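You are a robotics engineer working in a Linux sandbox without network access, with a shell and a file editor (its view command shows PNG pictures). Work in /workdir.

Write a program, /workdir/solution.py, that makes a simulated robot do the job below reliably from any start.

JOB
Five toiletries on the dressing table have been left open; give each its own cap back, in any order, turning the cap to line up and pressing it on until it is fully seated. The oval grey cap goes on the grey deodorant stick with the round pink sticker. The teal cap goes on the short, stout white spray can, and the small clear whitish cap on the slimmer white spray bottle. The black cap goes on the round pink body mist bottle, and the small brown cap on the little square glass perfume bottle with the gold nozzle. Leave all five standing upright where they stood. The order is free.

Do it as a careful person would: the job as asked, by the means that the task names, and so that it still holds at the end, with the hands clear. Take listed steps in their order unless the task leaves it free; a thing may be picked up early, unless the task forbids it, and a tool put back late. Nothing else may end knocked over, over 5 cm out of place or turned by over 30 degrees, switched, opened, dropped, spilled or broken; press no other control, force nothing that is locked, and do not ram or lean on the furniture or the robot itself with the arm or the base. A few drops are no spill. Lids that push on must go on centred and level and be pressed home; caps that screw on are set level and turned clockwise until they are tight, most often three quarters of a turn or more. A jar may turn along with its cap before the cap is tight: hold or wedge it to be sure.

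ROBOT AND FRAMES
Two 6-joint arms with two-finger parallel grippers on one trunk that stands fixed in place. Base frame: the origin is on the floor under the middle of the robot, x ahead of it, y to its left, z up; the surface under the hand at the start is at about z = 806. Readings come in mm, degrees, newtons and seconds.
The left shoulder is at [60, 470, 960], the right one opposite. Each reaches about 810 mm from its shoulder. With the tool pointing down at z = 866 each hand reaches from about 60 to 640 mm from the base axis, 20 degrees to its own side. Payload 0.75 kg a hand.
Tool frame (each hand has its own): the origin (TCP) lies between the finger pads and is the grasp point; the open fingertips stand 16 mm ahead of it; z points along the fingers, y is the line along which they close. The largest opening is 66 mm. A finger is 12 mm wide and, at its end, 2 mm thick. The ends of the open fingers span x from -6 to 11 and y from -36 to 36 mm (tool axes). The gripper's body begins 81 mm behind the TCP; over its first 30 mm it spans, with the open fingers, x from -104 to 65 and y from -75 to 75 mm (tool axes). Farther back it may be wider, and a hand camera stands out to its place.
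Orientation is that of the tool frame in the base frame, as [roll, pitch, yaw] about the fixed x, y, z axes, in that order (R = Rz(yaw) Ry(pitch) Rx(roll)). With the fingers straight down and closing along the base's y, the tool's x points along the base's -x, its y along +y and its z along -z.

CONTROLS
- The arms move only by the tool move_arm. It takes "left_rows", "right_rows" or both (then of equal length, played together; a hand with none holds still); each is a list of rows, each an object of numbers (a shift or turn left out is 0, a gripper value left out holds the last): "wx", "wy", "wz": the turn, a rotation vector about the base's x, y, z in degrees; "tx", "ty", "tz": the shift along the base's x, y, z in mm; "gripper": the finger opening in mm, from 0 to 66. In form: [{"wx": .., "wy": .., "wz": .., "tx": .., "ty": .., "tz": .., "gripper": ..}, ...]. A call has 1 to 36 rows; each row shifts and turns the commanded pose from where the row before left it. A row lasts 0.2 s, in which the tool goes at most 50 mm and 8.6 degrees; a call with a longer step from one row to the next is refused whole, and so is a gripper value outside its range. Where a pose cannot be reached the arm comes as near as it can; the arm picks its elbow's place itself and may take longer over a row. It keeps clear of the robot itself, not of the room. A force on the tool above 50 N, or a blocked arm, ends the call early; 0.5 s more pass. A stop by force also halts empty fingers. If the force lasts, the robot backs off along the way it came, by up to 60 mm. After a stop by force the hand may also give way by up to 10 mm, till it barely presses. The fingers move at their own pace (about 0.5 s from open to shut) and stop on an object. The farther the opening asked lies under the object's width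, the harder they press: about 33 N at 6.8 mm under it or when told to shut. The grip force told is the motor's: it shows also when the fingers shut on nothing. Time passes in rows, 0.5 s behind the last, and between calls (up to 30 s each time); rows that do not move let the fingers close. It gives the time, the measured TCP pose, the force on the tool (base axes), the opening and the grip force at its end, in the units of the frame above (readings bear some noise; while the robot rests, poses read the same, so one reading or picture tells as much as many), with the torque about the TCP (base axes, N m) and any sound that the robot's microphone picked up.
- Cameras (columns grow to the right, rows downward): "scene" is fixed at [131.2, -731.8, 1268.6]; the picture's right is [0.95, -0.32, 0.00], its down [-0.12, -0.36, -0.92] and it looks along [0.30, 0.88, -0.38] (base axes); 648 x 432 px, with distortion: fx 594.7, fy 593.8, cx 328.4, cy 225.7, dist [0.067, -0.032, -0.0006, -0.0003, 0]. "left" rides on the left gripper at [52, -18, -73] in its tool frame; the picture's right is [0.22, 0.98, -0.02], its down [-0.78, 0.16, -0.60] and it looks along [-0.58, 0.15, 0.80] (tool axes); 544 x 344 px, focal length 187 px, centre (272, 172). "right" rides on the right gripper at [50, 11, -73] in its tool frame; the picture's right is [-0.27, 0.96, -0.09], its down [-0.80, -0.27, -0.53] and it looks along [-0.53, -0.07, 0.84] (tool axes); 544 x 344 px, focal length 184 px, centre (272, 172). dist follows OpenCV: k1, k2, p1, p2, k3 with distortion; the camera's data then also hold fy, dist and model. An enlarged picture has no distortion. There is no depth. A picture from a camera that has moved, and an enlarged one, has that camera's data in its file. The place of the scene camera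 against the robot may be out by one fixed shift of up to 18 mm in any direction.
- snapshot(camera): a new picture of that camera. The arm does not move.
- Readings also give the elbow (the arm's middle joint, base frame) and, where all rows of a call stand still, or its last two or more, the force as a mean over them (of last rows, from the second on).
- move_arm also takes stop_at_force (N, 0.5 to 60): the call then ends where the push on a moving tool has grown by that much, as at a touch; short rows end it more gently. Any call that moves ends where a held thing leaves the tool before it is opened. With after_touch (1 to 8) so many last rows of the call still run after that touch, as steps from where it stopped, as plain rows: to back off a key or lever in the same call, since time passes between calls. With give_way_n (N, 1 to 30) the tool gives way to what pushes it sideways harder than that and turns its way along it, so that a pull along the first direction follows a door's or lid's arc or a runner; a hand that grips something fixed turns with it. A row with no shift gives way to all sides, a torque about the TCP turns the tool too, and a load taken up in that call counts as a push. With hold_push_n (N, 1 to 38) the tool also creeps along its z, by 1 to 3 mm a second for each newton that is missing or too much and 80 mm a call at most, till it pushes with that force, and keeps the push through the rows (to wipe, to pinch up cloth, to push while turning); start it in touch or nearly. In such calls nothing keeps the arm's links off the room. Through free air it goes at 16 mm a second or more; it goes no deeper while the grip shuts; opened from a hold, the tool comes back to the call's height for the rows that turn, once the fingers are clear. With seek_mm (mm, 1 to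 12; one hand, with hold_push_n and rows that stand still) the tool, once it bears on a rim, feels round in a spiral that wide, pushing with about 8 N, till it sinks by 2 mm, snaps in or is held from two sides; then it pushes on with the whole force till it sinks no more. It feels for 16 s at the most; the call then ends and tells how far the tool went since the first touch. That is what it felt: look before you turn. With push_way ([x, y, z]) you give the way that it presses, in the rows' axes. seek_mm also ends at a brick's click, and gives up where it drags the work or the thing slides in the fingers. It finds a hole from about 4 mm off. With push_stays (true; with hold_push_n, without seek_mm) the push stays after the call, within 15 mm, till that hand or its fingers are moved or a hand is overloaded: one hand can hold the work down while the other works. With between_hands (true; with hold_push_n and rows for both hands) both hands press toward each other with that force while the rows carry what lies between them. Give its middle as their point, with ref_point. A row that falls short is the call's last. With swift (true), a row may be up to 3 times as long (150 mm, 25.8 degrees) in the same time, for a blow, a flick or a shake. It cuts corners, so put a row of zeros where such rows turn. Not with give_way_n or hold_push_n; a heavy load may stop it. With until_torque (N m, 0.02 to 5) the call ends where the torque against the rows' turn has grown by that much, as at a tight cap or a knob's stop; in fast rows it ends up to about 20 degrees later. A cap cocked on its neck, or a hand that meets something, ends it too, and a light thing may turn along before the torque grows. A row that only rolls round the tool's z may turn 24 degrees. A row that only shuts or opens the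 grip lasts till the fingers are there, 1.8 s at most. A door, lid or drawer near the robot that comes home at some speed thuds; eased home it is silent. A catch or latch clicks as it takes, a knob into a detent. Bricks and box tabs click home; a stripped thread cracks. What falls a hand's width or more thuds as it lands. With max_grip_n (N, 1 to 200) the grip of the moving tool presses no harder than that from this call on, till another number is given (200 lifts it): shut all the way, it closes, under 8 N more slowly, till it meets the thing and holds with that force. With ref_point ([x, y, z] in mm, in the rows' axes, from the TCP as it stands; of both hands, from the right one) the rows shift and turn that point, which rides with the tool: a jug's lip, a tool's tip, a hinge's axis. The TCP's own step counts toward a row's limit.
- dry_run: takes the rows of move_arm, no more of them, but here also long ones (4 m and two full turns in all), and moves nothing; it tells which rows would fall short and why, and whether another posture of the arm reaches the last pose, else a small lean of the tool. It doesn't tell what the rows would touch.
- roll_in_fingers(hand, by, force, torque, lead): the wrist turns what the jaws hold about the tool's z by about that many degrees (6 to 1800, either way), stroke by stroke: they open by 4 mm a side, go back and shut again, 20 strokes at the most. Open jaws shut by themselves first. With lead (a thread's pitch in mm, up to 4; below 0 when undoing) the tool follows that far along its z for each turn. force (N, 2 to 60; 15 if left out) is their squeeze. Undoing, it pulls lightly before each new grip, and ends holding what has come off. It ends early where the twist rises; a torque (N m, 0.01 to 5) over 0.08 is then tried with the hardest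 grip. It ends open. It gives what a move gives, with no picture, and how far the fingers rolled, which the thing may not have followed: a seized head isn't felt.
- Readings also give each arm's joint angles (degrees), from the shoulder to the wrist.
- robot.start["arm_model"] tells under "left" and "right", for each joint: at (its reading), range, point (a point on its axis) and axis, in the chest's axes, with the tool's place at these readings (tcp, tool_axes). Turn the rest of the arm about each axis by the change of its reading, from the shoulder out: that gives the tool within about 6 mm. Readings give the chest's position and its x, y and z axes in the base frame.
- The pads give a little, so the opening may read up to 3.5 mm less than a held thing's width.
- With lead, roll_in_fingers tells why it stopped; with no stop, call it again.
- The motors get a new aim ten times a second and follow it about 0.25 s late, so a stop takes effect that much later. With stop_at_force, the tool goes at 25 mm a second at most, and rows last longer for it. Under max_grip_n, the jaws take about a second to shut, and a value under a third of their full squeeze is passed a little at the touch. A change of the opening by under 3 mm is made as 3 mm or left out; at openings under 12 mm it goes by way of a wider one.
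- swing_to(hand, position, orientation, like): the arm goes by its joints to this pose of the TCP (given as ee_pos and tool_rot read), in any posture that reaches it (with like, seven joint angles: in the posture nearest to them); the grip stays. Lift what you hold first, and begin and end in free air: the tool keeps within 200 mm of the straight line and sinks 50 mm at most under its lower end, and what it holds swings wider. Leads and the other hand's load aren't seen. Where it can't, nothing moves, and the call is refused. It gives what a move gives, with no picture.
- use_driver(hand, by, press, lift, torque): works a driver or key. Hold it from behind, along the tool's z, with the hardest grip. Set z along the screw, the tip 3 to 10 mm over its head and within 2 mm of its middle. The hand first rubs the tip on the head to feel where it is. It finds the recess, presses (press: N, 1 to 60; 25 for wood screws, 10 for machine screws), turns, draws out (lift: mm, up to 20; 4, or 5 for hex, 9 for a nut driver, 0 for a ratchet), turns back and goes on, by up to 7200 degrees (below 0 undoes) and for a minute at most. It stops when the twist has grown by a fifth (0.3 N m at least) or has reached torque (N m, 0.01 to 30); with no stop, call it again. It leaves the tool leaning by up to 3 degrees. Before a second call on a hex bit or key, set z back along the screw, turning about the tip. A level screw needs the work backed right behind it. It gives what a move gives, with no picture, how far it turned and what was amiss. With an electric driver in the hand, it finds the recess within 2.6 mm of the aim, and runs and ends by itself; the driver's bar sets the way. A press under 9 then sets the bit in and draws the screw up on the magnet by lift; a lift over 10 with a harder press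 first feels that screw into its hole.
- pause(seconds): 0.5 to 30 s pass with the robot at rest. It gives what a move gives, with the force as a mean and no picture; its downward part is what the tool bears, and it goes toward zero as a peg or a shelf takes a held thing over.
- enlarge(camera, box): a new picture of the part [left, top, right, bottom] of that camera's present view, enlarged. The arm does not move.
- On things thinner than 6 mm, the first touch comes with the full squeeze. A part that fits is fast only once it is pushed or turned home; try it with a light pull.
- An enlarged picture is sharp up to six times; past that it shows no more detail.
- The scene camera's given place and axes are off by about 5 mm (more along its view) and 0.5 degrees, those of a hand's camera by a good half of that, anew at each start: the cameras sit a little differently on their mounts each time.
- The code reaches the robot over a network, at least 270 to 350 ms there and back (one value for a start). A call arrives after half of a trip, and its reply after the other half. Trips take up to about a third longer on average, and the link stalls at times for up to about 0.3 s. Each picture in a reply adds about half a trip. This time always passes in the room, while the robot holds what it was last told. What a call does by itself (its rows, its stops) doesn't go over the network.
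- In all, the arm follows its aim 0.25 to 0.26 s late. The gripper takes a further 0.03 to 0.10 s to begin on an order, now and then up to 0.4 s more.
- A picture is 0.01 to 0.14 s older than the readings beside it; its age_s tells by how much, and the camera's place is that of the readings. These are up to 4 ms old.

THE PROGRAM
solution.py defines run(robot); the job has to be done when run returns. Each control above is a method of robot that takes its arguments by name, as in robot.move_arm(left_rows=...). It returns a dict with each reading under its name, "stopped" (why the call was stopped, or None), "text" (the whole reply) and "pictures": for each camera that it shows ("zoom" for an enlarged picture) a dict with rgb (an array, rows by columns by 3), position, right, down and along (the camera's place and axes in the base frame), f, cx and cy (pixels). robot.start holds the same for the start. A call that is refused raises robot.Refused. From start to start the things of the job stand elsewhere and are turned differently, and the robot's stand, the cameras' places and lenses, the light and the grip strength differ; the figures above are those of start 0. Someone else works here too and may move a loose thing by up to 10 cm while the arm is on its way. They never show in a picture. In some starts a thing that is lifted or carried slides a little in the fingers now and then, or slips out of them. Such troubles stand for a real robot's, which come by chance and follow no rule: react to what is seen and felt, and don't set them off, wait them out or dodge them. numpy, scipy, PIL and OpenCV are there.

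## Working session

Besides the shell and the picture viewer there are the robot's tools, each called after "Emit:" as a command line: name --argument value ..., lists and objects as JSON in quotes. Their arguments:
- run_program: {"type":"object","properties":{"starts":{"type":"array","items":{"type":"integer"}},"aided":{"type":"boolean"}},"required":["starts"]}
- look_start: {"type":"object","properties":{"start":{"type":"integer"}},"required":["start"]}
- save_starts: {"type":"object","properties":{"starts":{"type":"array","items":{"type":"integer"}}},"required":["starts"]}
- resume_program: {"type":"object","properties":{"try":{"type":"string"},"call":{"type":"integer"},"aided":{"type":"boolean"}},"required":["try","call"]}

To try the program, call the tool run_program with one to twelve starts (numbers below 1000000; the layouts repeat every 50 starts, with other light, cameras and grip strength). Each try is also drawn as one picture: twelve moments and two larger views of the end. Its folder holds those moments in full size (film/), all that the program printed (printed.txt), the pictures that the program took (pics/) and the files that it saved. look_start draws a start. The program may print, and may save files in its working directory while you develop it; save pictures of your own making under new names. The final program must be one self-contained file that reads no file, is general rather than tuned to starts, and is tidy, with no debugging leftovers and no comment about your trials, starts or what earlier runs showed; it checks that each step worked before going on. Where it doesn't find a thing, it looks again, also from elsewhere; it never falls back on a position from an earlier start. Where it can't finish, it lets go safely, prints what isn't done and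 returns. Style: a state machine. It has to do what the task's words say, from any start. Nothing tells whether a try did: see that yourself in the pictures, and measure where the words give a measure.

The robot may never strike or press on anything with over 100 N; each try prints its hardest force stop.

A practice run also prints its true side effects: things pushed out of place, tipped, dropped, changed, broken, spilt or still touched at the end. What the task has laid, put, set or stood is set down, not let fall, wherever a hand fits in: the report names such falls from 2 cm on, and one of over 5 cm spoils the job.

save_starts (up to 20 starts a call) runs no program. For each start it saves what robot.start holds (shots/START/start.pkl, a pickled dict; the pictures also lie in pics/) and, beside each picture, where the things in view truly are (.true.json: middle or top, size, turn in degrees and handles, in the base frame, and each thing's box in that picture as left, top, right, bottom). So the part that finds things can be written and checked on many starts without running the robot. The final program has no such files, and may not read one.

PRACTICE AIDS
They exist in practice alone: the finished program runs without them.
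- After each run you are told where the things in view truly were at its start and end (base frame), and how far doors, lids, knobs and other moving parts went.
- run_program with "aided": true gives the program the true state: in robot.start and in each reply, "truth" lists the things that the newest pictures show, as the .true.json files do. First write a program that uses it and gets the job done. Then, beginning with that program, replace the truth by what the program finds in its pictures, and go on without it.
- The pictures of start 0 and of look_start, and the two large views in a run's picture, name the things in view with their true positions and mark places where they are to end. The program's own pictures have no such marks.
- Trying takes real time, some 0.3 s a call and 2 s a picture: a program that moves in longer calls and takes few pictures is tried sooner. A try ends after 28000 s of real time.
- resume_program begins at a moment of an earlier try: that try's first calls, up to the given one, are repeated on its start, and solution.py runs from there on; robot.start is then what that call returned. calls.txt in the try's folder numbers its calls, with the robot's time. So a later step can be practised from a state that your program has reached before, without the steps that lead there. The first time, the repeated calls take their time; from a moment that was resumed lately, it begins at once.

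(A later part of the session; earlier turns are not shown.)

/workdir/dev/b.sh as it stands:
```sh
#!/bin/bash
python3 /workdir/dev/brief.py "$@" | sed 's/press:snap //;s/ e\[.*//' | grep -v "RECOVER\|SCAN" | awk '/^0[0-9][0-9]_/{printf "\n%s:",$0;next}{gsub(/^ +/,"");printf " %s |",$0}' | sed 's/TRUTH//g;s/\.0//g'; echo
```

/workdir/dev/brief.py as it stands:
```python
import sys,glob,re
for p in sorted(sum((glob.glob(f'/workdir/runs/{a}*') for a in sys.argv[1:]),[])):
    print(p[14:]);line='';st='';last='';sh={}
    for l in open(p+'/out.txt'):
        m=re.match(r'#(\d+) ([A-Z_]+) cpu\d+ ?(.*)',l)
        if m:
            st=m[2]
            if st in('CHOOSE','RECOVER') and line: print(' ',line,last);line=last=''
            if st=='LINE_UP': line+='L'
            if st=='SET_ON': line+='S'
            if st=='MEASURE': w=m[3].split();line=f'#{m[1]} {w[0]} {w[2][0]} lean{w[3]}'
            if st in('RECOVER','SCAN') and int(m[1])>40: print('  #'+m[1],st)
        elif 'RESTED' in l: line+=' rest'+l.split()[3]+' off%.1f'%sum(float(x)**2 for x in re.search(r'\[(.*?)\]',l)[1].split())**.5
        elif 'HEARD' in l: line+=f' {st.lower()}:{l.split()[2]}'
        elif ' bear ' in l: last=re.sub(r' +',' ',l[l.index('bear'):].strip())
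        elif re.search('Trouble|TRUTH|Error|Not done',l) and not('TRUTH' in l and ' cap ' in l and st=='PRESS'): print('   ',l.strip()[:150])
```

```bash
cd /workdir/dev && ./b.sh 040 2>&1 | tail -60; grep -n -i "trouble" ../runs/040_start1035/out.txt | head
```

```text
040_start1035: #94  deodorant stick cap [381, 221, 711]->[377, 226, 711] tilt 0 | #73 oval l lean5LLLLLLLS rest5.5 off0.2 bear 12 | #229  dry shampoo can cap [399, 132, 711]->[396, 132, 711] tilt 0 | #291  dry shampoo can [501, 191, 733]->[506, 190, 733] tilt 0 | #208 teal l lean15LLSLS rest5.1 off0.3 bear 6 | #309 clear l lean15LLS rest3.6 off0.6 bear 3 | #425  pink body mist cap [401, -58, 711]->[401, -55, 711] tilt 0 | #404 black r lean15LS rest3.7 off0.1 bear 6 | Trouble: the right arm was stopped: stopped in row 8 (right hand): the held thing left the tool; the commanded pose is now the measured one. | #470 brown r lean10  | rest85.9 off76.9  | Trouble: the brown cap is not found. | Trouble: the brown cap is not found. | Trouble: the brown cap is not found. | Trouble: the brown cap is not found. | Trouble: the brown cap is not found. | Not done: the brown cap is not seated on the perfume bottle. |
040_start1039: #73 oval l lean20LS rest3.7 off0.8 bear 12 | #143 teal l lean45LSLS rest3.3 off1.1 bear 6 | #232 brown r lean30LS rest6.4 off1.8 bear 9 | #300 clear r lean25LLS rest3.2 off0.8 bear 3 | #395 black r lean10LS rest3.7 off0.3 bear 6 |
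040_start1041: #73 oval l lean5LSLLS rest4.2 off0.5 bear 15 | #181 teal l lean40LS rest2.4 off1.1 bear 12 | Trouble: the body mist is not where it was. | #249 black r lean15LSL  | rest-82.4 off130.1  | #356 clear l lean10LLS rest8.2 off2.7 bear 15 | #440 brown r lean10LLS rest6.7 off1.9 bear 9 | #519 black r lean15LS rest3 off0.8 bear 12 |
040_start2009: #73 oval l lean5LSLS rest2.6 off1.2 bear 9 | #162 black l lean35LLS rest5.8 off0.4 bear 6 | #242 teal l lean25LS rest2.8 off1 bear 3 | #311 clear l lean10LS rest7 off1.3 bear 3 | #377 brown r lean10LLS rest5.7 off0.3 bear 9 |
040_start2012: #73 oval l lean40LLS rest5.8 off0.2 bear 9 | #155 clear l lean30LS rest8.9 off3 bear 6 | #225 black r lean35LS rest3.9 off0.7 bear 3 | #291 teal l lean10LS rest3.4 off0.5 bear 6 | #359 brown r lean10LS rest6.6 off2.3 bear 6 |
040_start2014: #73 oval l lean5LSLS rest5.1 off0.2 bear 6 | #166 black r lean40LLLSLS rest4 off1.3 bear 6 | #283 clear r lean25LS rest8.3 off2.5  | #353 teal l lean15LS rest5.7 off0.4 bear 3 | #494  square perfume bottle [405, -186, 736]->[408, -184, 736] tilt 0 | #421 brown r lean10LLS rest6.9 off1.6 bear 6 |
040_start2017: #73 oval l lean5LS rest4.7 off0.2 bear 24 | #146 teal l lean50LLS rest3.8 off0.2 bear 15 | #232 black l lean25LS rest4 off0.9 bear 9 | #304 brown r lean10LLLLLS rest2.1 off0.4 bear 12 | #435 clear l lean10LLLLS rest2.9 off0.3 bear 12 |
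040_start2021: #73 oval l lean20LS rest5.2 off0.2 bear 12 | #140 teal l lean30LS rest4.7 off0.3 bear 9 | #207 black r lean30LS rest3.2 off0.3 bear 9 | #276 clear r lean15LS rest8.9 off2.4 bear 3 | #343 brown r lean5LS rest2.8 off0.9 bear 15 |
040_start2027: #73 oval l lean5LSLS rest4.9 off0.3 bear 15 | #166 black r lean15LLS rest4.7 off0.3 bear 6 | #256 teal l lean5LS rest5.7 off0.4 bear 15 | #326 brown r lean10LLS rest5 off0.4 bear 12 | #405 clear l lean5LS rest4.8 off0.5 bear 3 |
040_start39: #73 oval l lean25LS rest4.9 off0.5 bear 9 | #140 teal l lean45LLLS rest2.8 off0.3 bear 6 | #234 brown r lean25LLS rest5.6 off0.3 bear 3 | #319 clear r lean25LLLS rest4.5 off0.2 bear 3 | #416 black r lean10LS rest4.3 off0.1 bear 6 |
585:Trouble: the right arm was stopped: stopped in row 8 (right hand): the held thing left the tool; the commanded pose is now the measured one.
591:Trouble: the brown cap is not found.
595:Trouble: the brown cap is not found.
599:Trouble: the brown cap is not found.
603:Trouble: the brown cap is not found.
607:Trouble: the brown cap is not found.
```

```bash
cd /workdir/dev && cat p6_job.py
```

```text
# ------------------------------------------------------------------- the job

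# Poses to look from, for the left hand (the right one's are mirrored): x, y, heading, lean.
HIGH_POSES = [(400, 270, 0, 0), (390, 200, -45, 0), (370, 130, -10, -10), (340, 60, -20, 25),
              (300, 130, 10, 10), (330, 190, 45, 5), (290, 220, 0, 25), (310, 290, -50, 20)]
LOW_POSES = [(270, 310, -55, 10), (310, 250, -80, 0), (400, 300, -75, 0), (400, 140, -55, 0), (350, 190, -30, -10),
             (310, 20, -30, 0), (400, 80, 20, -5), (400, 260, 45, -10), (310, 310, 0, 0)]
POSE_SHIFTS = [(0, 0, 0, 0), (-20, -30, 12, 5), (-10, -12, -12, -3)]
PARK = {"left": (280, 420), "right": (270, -320)}
PARK_HEIGHT, LOOK_HEIGHT, CARRY_HEIGHT = 240, 200, 180  # of the tool over the table
TALLEST = 255  # of the other things on the table
MAYBE = 0.07  # the weight of an obstacle that is only supposed
SLACK = {"brown cap": 0.9, "clear cap": 1.1, "black cap": 1.8, "teal cap": 1.5, "oval cap": 1.4}  # in lining up
COLLAR = 12  # no bottle's collar holds a cap up by more than this
WIDE = "black cap", "teal cap", "oval cap"  # no collar guides these to their seats
SPARE = 17  # by how much the fingers open wider than a cap
ENDWISE = 3  # the cost of holding the oval cap by its ends
PLAIN = 0.4  # the share of its outline that a thing must show in a close picture
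TRIES, APPROACHES = 6, 10  # tries for each cap, and approaches to its bottle in each try


class Job:
    """A state machine: each state is a method that returns the next one, or raises Trouble."""

    def __init__(self, robot):
        self.arms = [Arm(robot, "left"), Arm(robot, "right")]
        self.table = None  # the height of the table top
        self.points = self.room = None  # points seen all round, and those of them on what else stands on the table
        self.bumps = []  # points where the hand may have touched something unseen
        self.views, self.things, self.verdicts = [], {}, []
        self.scans, self.troubles, self.tries = 0, 0, Counter()
        self.taken = {}  # caps as they stood when first picked up
        self.on, self.done = set(), set()  # caps that were set on their bottles, and those that have snapped home
        self.arm, self.cap, self.bottle = self.arms[0], None, None  # what is being worked with and on
        self.scales = None  # the likely scales of that cap and bottle
        self.lean = self.headings = self.girth = None  # how the cap is held, and its size between the fingers
        self.held = None  # the place and axes of the held cap in the tool frame
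        self.approaches = self.hitches = 0  # to the bottle with this cap, and how many of them were held up

    # Moving about.

    def park(self, arm):
        pos = np.r_[PARK[arm.side], self.table + PARK_HEIGHT]
        if np.linalg.norm(arm.pose()[0] - pos) > 30:
            arm.travel(pos, attitude(bearing(arm, pos), 0), None if self.held else OPEN)

    def rise(self):
        pos, rot = self.arm.pose()
        self.arm.move(np.r_[pos[:2], max(pos[2], self.table + CARRY_HEIGHT)], rot)

    def columns(self, *but):
        """What stands in the way, as upright columns.

        Glass and bare tops go unseen, so whatever is not low may be tall, and so may all the row at the back.
        """
        top, others = self.table + TALLEST, [thing for thing in self.things.values() if thing not in but]
        back = max([np.median(self.room[:, 0]) - 10] + [thing.foot[0] + 60 for thing in but])
        columns = [(*corner, 2, 1) for thing in others for corner in thing.corners[::4]]
        columns += [(back, y, top, 12, MAYBE) for y in range(*TABLE_AREA[1], 20)]
        columns += [(*point, 5, MAYBE) for point in self.bumps]
        for x, y, z in self.room:
            columns.append((x, y, z + 25, 5, 1))
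            if z > self.table + 45:
                columns.append((x, y, top, 12, 1 if z > self.table + 120 else MAYBE))
        return np.array(columns)

    def way_is_free(self, pos, rot):
        """Whether the open hand has room at a pose and on the way to it."""
        columns = self.columns()
        costs = [crowding(*pose, OPEN, columns) for pose in self.arm.route(pos, rot)]
        return costs[-1] < 1 and max(costs) < costs[0] + 3

    def plans(self):
        """The ways to take the cap and set it on: cost, arm, lean, girth, and the headings at both places."""
        cap, bottle, top = self.cap, self.bottle, self.table + CARRY_HEIGHT
        holds = [(cap.size[1], (None, None))]
        if cap.name in OVAL:
            yaws = np.degrees([cap.state[3], bottle.state[3]])
            holds = [(cap.size[1], yaws), (cap.size[0], yaws + 90)]
        at_cap, at_bottle = self.columns(cap), self.columns(cap, bottle)
        for (k, arm), lean, (girth, lines) in product(enumerate(self.arms), range(5, 51, 5), holds):
            gape = min(girth + SPARE, OPEN)
            give = take = best_heading(arm, self.seat, lines[1], top, lean, gape, at_bottle)
            if cap.name not in self.on:
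                take = best_heading(arm, cap.foot, lines[0], top, lean, gape, at_cap, 0.3)
            awkward = ((lean - 15) / 25) ** 2 + ENDWISE * (girth > cap.size[1])
            yield take[0] + give[0] + awkward, k, lean, girth, (take[1], give[1])

    def holding_at(self, place, heading):
        """The tool pose that holds the cap level with its rim at a place; an oval cap is turned to the heading."""
        cap = self.carried()
        rot = from_rotvec([-cap.state[4], -cap.state[5], 0]) @ self.arm.pose()[1]
        present = np.degrees(np.arctan2(-rot[0, 1], rot[1, 1]))
        rot = turn(2, np.radians(heading - lined_up(present, cap))) @ rot
        return place - rot @ self.held[0], rot

    @property
    def seat(self):
        return self.bottle.world(SEATS[self.bottle.name] * UP)

    @property
    def gape(self):
        return min(self.girth + SPARE, OPEN)

    # Looking and listening.

    def look_from(self, arm, height, x, y, heading, lean):
        sign = np.sign(SHOULDER[arm.side][1])
        pos, rot = np.array([x, sign * y, height]), attitude(sign * heading, lean)
        for _ in range(40):
            if arm.reaches(pos, rot) and arm.joints_for(pos, rot)[2] > np.radians(40):
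                arm.travel(pos, rot)
                return [arm.look()]
            pos[:2] += 5 * unit(SHOULDER[arm.side][:2] - pos[:2])
        return []

    def search(self, views):
        """The loose caps and the bottles in the views; a bottle whose cap has been taken may be wearing it."""
        for view in views:
            view.note_ground(self.table)
        usual = np.r_[self.table * UP, np.zeros(5)]
        held = self.cap.name if self.held else None
        loose = [name for name in PAIRS if name not in self.done and name != held]
        rated = candidates([Thing(name, usual) for name in loose], views, self.verdicts)
        caps = {name: cap for name, cap in best_of(rated).items() if name not in SHEER} | self.taken
        common = np.median([cap.state for cap in caps.values()] or [usual], 0)
        for name, bottle in PAIRS.items():
            state = np.r_[usual[:6], (caps[name].state if name in caps else common)[6:]]
            shapes = [SHAPES[bottle]] * (name not in self.done) + [capped(name)] * (name in self.taken and name != held)
            rated += candidates([Thing(bottle, state, parts) for parts in shapes], views, self.verdicts)
        return best_of(rated)

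    def in_view(self, thing):
        return np.abs(self.arm.in_picture(thing.top - 30 * UP) - 0.5).max() < 0.49

    def shows(self, thing, doubt):
        """Whether a close picture shows a thing where it was; if so, the thing is fitted to all its pictures."""
        view = self.arm.zoom(thing, self.carried()) if self.held else self.arm.zoom(thing)
        if self.held:
            self.check_hold(view)
        view.covers += [other.cover for other in self.things.values() if other is not thing]
        yaw, tilt, before = 8 * (thing.name in YAWS), 4 if thing.name in self.on else 0.3, thing.changed()
        if thing.is_open and not thing.views:
            thing.size_up([view], leeway(2, 1, yaw, tilt, 0.02))
            self.scales = thing.state[6:].copy()
        share = thing.catch(view, leeway(2, 1.5, yaw, tilt, doubt), min(0.03 * len(thing.views), 0.15))
        moved = np.linalg.norm(thing.top - before.top) > (np.inf, 7, 3.5)[min(len(thing.views), 2)]
        if moved or share < max(PLAIN, 0.7 * np.median(thing.shares or 0)):
            thing.state = before.state
            return False
        thing.views.append(view)
        thing.shares.append(share)
        likely = np.r_[thing.state[:4], 0, 0, self.scales]
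        thing.fit(thing.views, leeway(4, 4, yaw, tilt, doubt), (2, 1.5, 1, 0.6), 1.0, likely)
        return True

    def miss(self, thing):
        self.verdicts.append((thing.changed(), -1))
        raise Trouble(f"the {thing.name} is not where it was")

    def spot(self, thing, doubt=0.003):
        """Make sure that a thing in the camera's view is still there, and measure it anew."""
        if self.in_view(thing) and not self.shows(thing, doubt):
            self.miss(thing)

    def look_round(self, thing, doubt):
        """Measure a thing from three sides; doubt is the share by which its size may be out."""
        back, lean = (65, 10) if thing.top[2] < self.table + 55 else (110, 20)
        thing.views, thing.shares, failures = [], [], 0
        for sway, far in ((-40, 1), (0, 1.7), (40, 1), (20, 1.3), (-15, 1)):
            if len(thing.views) == 3 or failures == 2:
                break
            heading = bearing(self.arm, thing.foot) / 2 + sway
            pos = np.r_[thing.foot[:2], self.table + CARRY_HEIGHT] - back * far * turn(2, np.radians(heading))[:, 0]
            pos, rot = np.maximum(pos, [260, -330, 0]), attitude(heading, lean * far)
            for _ in range(20):
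                if self.arm.reaches(pos, rot) and self.way_is_free(pos, rot):
                    self.arm.travel(pos, rot, OPEN)
                    failures += self.in_view(thing) and not self.shows(thing, doubt)
                    break
                pos[:2] += 5 * unit(SHOULDER[self.arm.side][:2] - pos[:2])
        if failures == 2 or max(thing.shares, default=0) < 1.3 * PLAIN:
            self.miss(thing)

    def carried(self):
        """The cap, put where the hand now holds it."""
        pos, rot = self.arm.pose()
        self.cap.put(pos + rot @ self.held[0], rot @ self.held[1])
        return self.cap

    def gripped(self):
        return self.girth / 2 < self.arm.width < self.gape - 5

    def note_hold(self):
        pos, rot = self.arm.pose()
        self.held = rot.T @ (self.cap.foot - pos), rot.T @ self.cap.rot

    def note_grip(self):
        """See where the shutting fingers have pushed the cap, which still stands on its ground."""
        self.note_hold()
        self.held[0][1] = 0
        free = leeway(1.0, 0.1, 3 * (self.cap.name in YAWS), 3 if self.cap.name in self.on else 0.5)
        free[6, 6] = 0.01
        if not self.gripped() or self.cap.catch(self.arm.zoom(self.carried()), free, 0.03) < 0.7 * PLAIN:
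            self.let_go()
            raise Trouble(f"the {self.cap.name} is not gripped")
        self.note_hold()

    def check_hold(self, view):
        """See how the cap sits in the fingers; it may have slid or turned between the pads."""
        kept, slid, across = self.cap.changed(), self.cap.changed(), unit(view.tool[1][:2, 1])
        tight = leeway(0.15, 0.15, 0.5 * (self.cap.name in YAWS), 0.2)
        loose = tight + leeway(3, 3)
        loose[:2, :2] -= 2.8 * np.outer(across, across)
        loose[4:6, 4:6] += np.radians(5) * np.outer(across, across)
        trials, shares = [kept, slid], [kept.fit([view], tight, (1.5, 1, 0.6), 1.5), slid.catch(view, loose)]
        share = self.cap.adopt_best(trials, shares, 0.1)
        if share < 1.5 * PLAIN:
            trials = [kept.changed(np.r_[along * across[1], -along * across[0], -down, np.zeros(5)])
                      for along in (-8, -4, 0, 4, 8) for down in (0, 3, 6, 9, 12)]
            shares = [trial.fit([view], loose, (2, 1.5, 1, 0.6), 1.5) for trial in trials]
            share = self.cap.adopt_best([self.cap] + trials, [share] + shares, 0.1)
        if not self.gripped() or share < PLAIN:
            raise Trouble(f"the {self.cap.name} is not held properly")
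        self.note_hold()
        view.covers.append(self.cap.cover)

    def bumped(self):
        """Something unseen holds the hand up; it may stand under any part that is beside or behind the bottle."""
        for *centre, radius in hand_balls(self.arm.width):
            point = self.arm.where(centre) - radius * UP
            if point[0] > self.seat[0] - 20 and np.linalg.norm((point - self.seat)[:2]) > 50:
                self.bumps.append(point)
        raise Trouble(f"the hand is held up over the {self.bottle.name}")

    def let_go(self):
        self.arm.release(self.gape)
        self.held = None

    def snapped(self):
        """Whether the cap has been heard to snap home, and not to pop off again."""
        return self.arm.sounds.rfind("snap") > self.arm.sounds.rfind("pop")

    # The states.

    def survey(self):
        """Look round from high up to calibrate the arms and find the table top."""
        height = min(arm.pose()[0][2] for arm in self.arms)
        for poses in ([(320, 290, 0, 10)], HIGH_POSES):
            for arm in self.arms:
                for pose in poses:
                    self.views += self.look_from(arm, height, *pose)
        calibrate(self.arms, self.views)
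        self.table = table_height(self.views)
        return self.scan

    def scan(self):
        """Look over the whole table, each time from other places, and find the bottles and caps."""
        views, poses = [], np.add(LOW_POSES, POSE_SHIFTS[self.scans % len(POSE_SHIFTS)])
        self.scans += 1
        for arm in self.arms:
            for pose in poses:
                views += self.look_from(arm, self.table + LOOK_HEIGHT, *pose)
        if self.points is None:
            views, self.views = views + self.views, []
            self.points = calibrate(self.arms, views)
        self.things = self.search(views)
        self.on = {name for name, bottle in PAIRS.items() if bottle in self.things and not self.things[bottle].is_open}
        self.table = np.median([self.table] + [thing.foot[2] for thing in self.things.values()])
        self.room = obstacles(self.points, self.table, self.things.values())
        return self.put_down if self.held else self.choose

    def choose(self):
        """Choose a cap, the arm for it, and how the hand takes it and sets it on."""
        names = [name for name in PAIRS if name not in self.done and self.tries[name] < TRIES]
        if not names:
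            return self.finish
        # The oval cap leaves the hand no choice of heading, and to far bottles it leans over the near ones.
        depths = {name: self.things[PAIRS[name]].foot[0] if PAIRS[name] in self.things else 0 for name in names}
        name = min(names, key=lambda name: (self.tries[name], name not in OVAL, -depths[name]))
        self.tries[name] += 1
        self.troubles = 0
        for arm in self.arms:
            arm.sounds = ""
        for wanted in (name, PAIRS[name]):
            if wanted not in self.things and wanted not in self.on:
                raise Trouble(f"the {wanted} is not found")
        bottle = self.bottle = self.things[PAIRS[name]]
        cap = self.cap = Thing(name, np.r_[self.seat, bottle.state[3:]]) if name in self.on else self.things[name]
        cost, k, self.lean, self.girth, self.headings = min(self.plans())
        if cost == np.inf:
            self.verdicts += [(cap.changed(), -1), (bottle.changed(), -1)]
            raise Trouble(f"neither arm reaches both the {name} and its bottle")
        self.arm = self.arms[k]
        self.park(self.arms[1 - k])
        return self.inspect if name in self.on else self.measure

    def measure(self):
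        """Measure the bottle and its cap, which is made to the same scale."""
        self.scales = self.bottle.state[6:].copy()
        self.look_round(self.bottle, 0.03)
        self.scales = self.cap.state[6:] = self.bottle.state[6:].copy()
        self.look_round(self.cap, 0.005)
        return self.pick

    def inspect(self):
        """See how a cap that has not snapped home sits on its bottle; if askew, it comes off again."""
        self.bottle.parts = self.bottle.parts[-1:]
        self.measure()
        off, tilt = self.cap.foot - self.seat, np.degrees(np.linalg.norm(self.cap.state[4:6]))
        return self.pick if np.linalg.norm(off[:2]) > 1.5 or tilt > 4 else self.press

    def pick(self):
        """Come down on the cap, looking at it on the way, grip it gently and lift it."""
        arm, cap = self.arm, self.cap
        for height in (self.table + CARRY_HEIGHT - 25 - cap.foot[2], 45, 12, 0):
            rot = attitude(lined_up(self.headings[0], cap), self.lean)
            pos = cap.foot + (PINCH_HEIGHT + height) * UP - rot @ PINCH
            if height > 45:
                arm.travel(pos, rot, self.gape)
            else:
                arm.move(pos, rot, pace=5 + height / 3)
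            self.spot(cap, 0.005)
        self.scales = cap.state[6:].copy()
        self.taken.setdefault(cap.name, cap.changed())
        arm.grip()
        self.note_grip()
        self.rise()
        return self.recover if cap.name in self.on else self.carry

    def carry(self):
        """Bring the cap over its bottle."""
        del self.things[self.cap.name]
        rot = attitude(self.headings[1], self.lean)
        self.arm.travel(np.r_[(self.seat - rot @ self.held[0])[:2], self.table + CARRY_HEIGHT], rot)
        self.spot(self.bottle)
        self.approaches = self.hitches = 0
        return self.line_up

    def line_up(self):
        """Line the cap up by pictures that show it with the bottle, and slip its rim over the nozzle."""
        arm, cap, bottle = self.arm, self.cap, self.bottle
        if self.approaches == APPROACHES:
            raise Trouble(f"the {cap.name} does not line up")
        slack = SLACK[cap.name] + 0.1 * self.approaches
        self.approaches += 1
        for gap in (36, 18):
            arm.move(*self.holding_at(bottle.top + gap * UP, lined_up(self.headings[1], bottle)), pace=gap / 3)
            self.spot(bottle)
        free = arm.lower(self.held[0], bottle.top + 5 * UP)
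        self.spot(bottle)
        self.hitches += not free
        if self.hitches > 1:
            self.bumped()
        off, tilt = np.linalg.norm((cap.foot - bottle.top)[:2]), np.degrees(np.linalg.norm(cap.state[4:6]))
        if free and off < slack and tilt < 3:
            # A rim that meets the spray button must not push it.
            if arm.lower(self.held[0], bottle.top - 3.5 * UP, slack + 0.5, max(BRUSH, arm.load + 1.2)):
                return self.set_on
        return self.line_up

    def set_on(self):
        """Lower the cap until it rests or all but rests, and let go; a cap pushed in the grip tips its bottle."""
        arm, cap, rot = self.arm, self.cap, self.arm.pose()[1]
        arm.lower(self.held[0], self.seat + 3.5 * UP)
        off = arm.where(self.held[0]) - self.seat
        if off[2] > COLLAR:
            self.bumped()
        if cap.name in WIDE and np.linalg.norm(off[:2]) > 1.1 + 0.1 * self.approaches and not self.snapped():
            return self.line_up
        self.on.add(cap.name)
        self.verdicts.append((self.bottle.changed(), 1))
        self.let_go()
        arm.move(arm.pose()[0] + 45 * UP, rot, pace=8)
        cap.put(self.seat + UP, turn(2, self.bottle.state[3]))
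        if not self.snapped() and cap.catch(arm.zoom(cap), leeway(1.5, 0.7, 0, 1), 0.1) < 1.15 * PLAIN:
            raise Trouble(f"the {cap.name} has not settled on its bottle")
        return self.press

    def press(self):
        """Press on the middle of the cap with the shut fingertips, ever harder, until it snaps home."""
        arm, top = self.arm, self.cap.top
        if not self.snapped():
            rot = attitude(self.headings[1], self.lean)
            arm.travel(top + 60 * UP - rot @ TIP, rot)
            arm.move(top + 16 * UP - rot @ TIP, rot, pace=6, grip=0)
            arm.lower(TIP, top + 3 * UP)
            for push in range(3, 43, 3):
                slipped = arm.where(TIP)[2] < self.seat[2] + self.cap.size[2] - 4
                if self.snapped() or slipped or np.linalg.norm(arm.force) > 43:
                    break
                arm.bear_down(top - rot @ TIP, rot, push)
            arm.relax()
        return self.confirm

    def confirm(self):
        """With the hand clear, make sure that the cap has snapped home and that the bottle stands with it on."""
        bottle = self.bottle
        self.rise()
        if not self.snapped():
            raise Trouble(f"the {self.cap.name} has not snapped home")
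        self.done.add(self.cap.name)
        bottle.parts, bottle.views = capped(self.cap.name), []
        if bottle.catch(self.arm.zoom(bottle), leeway(2, 1), 0.05) < 0.7 * PLAIN:
            raise Trouble(f"the {bottle.name} is not where it was")
        return self.choose

    def put_down(self):
        """Stand the held cap on a free spot of the table, near where it came from."""
        arm, cap, top, plans = self.arm, self.cap, self.table + CARRY_HEIGHT, []
        for shift in ((0, 0), (0, 35), (0, -35), (35, 0), (35, 35), (35, -35), (0, 70), (0, -70)):
            place = (*(self.taken[cap.name].foot[:2] + shift), self.table)
            cost, heading = best_heading(arm, np.array(place), None, top, self.lean, self.gape, self.columns(), 0.3)
            plans.append((cost + np.hypot(*shift) / 15, heading, place))
        _, heading, place = min(plans)
        arm.travel(*self.holding_at(place + (CARRY_HEIGHT - 25) * UP, heading))
        arm.move(*self.holding_at(place + 20 * UP, heading), pace=12)
        arm.lower(self.held[0], place - 4 * UP)
        self.things[cap.name] = self.carried()
        cap.put(np.r_[cap.foot[:2], self.table], turn(2, cap.state[3]))
        self.let_go()
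        self.rise()
        return self.choose

    def recover(self):
        """Get the hands clear and look at everything anew."""
        self.troubles += 1
        if self.troubles > TRIES:
            return self.give_up
        if self.table is None:
            return self.survey
        if self.held and (self.snapped() or not self.gripped()):
            self.let_go()
        if self.snapped():
            self.done.add(self.cap.name)
        self.rise()
        self.park(self.arm)
        return self.scan

    def give_up(self):
        """Put down what is still held, and stop."""
        if self.held and self.troubles < 2 * TRIES:
            self.put_down()

    def finish(self):
        """Take the hands well clear."""
        for arm in self.arms:
            self.park(arm)

    def report(self):
        print(f"{len(self.done)} of {len(PAIRS)} caps have snapped home.")
        for name, bottle in PAIRS.items():
            if name not in self.done:
                print(f"Not done: the {name} is not seated on the {bottle}.")
            elif bottle not in self.things:
                print(f"Not sure: the {bottle} got its cap, but is no longer seen standing.")


def run(robot):
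    job = Job(robot)
    state = job.survey
    while state:
        try:
            state = state()
        except (Trouble, robot.Refused) as trouble:
            print(f"Trouble: {trouble}.")
            state = job.recover
    job.report()
```

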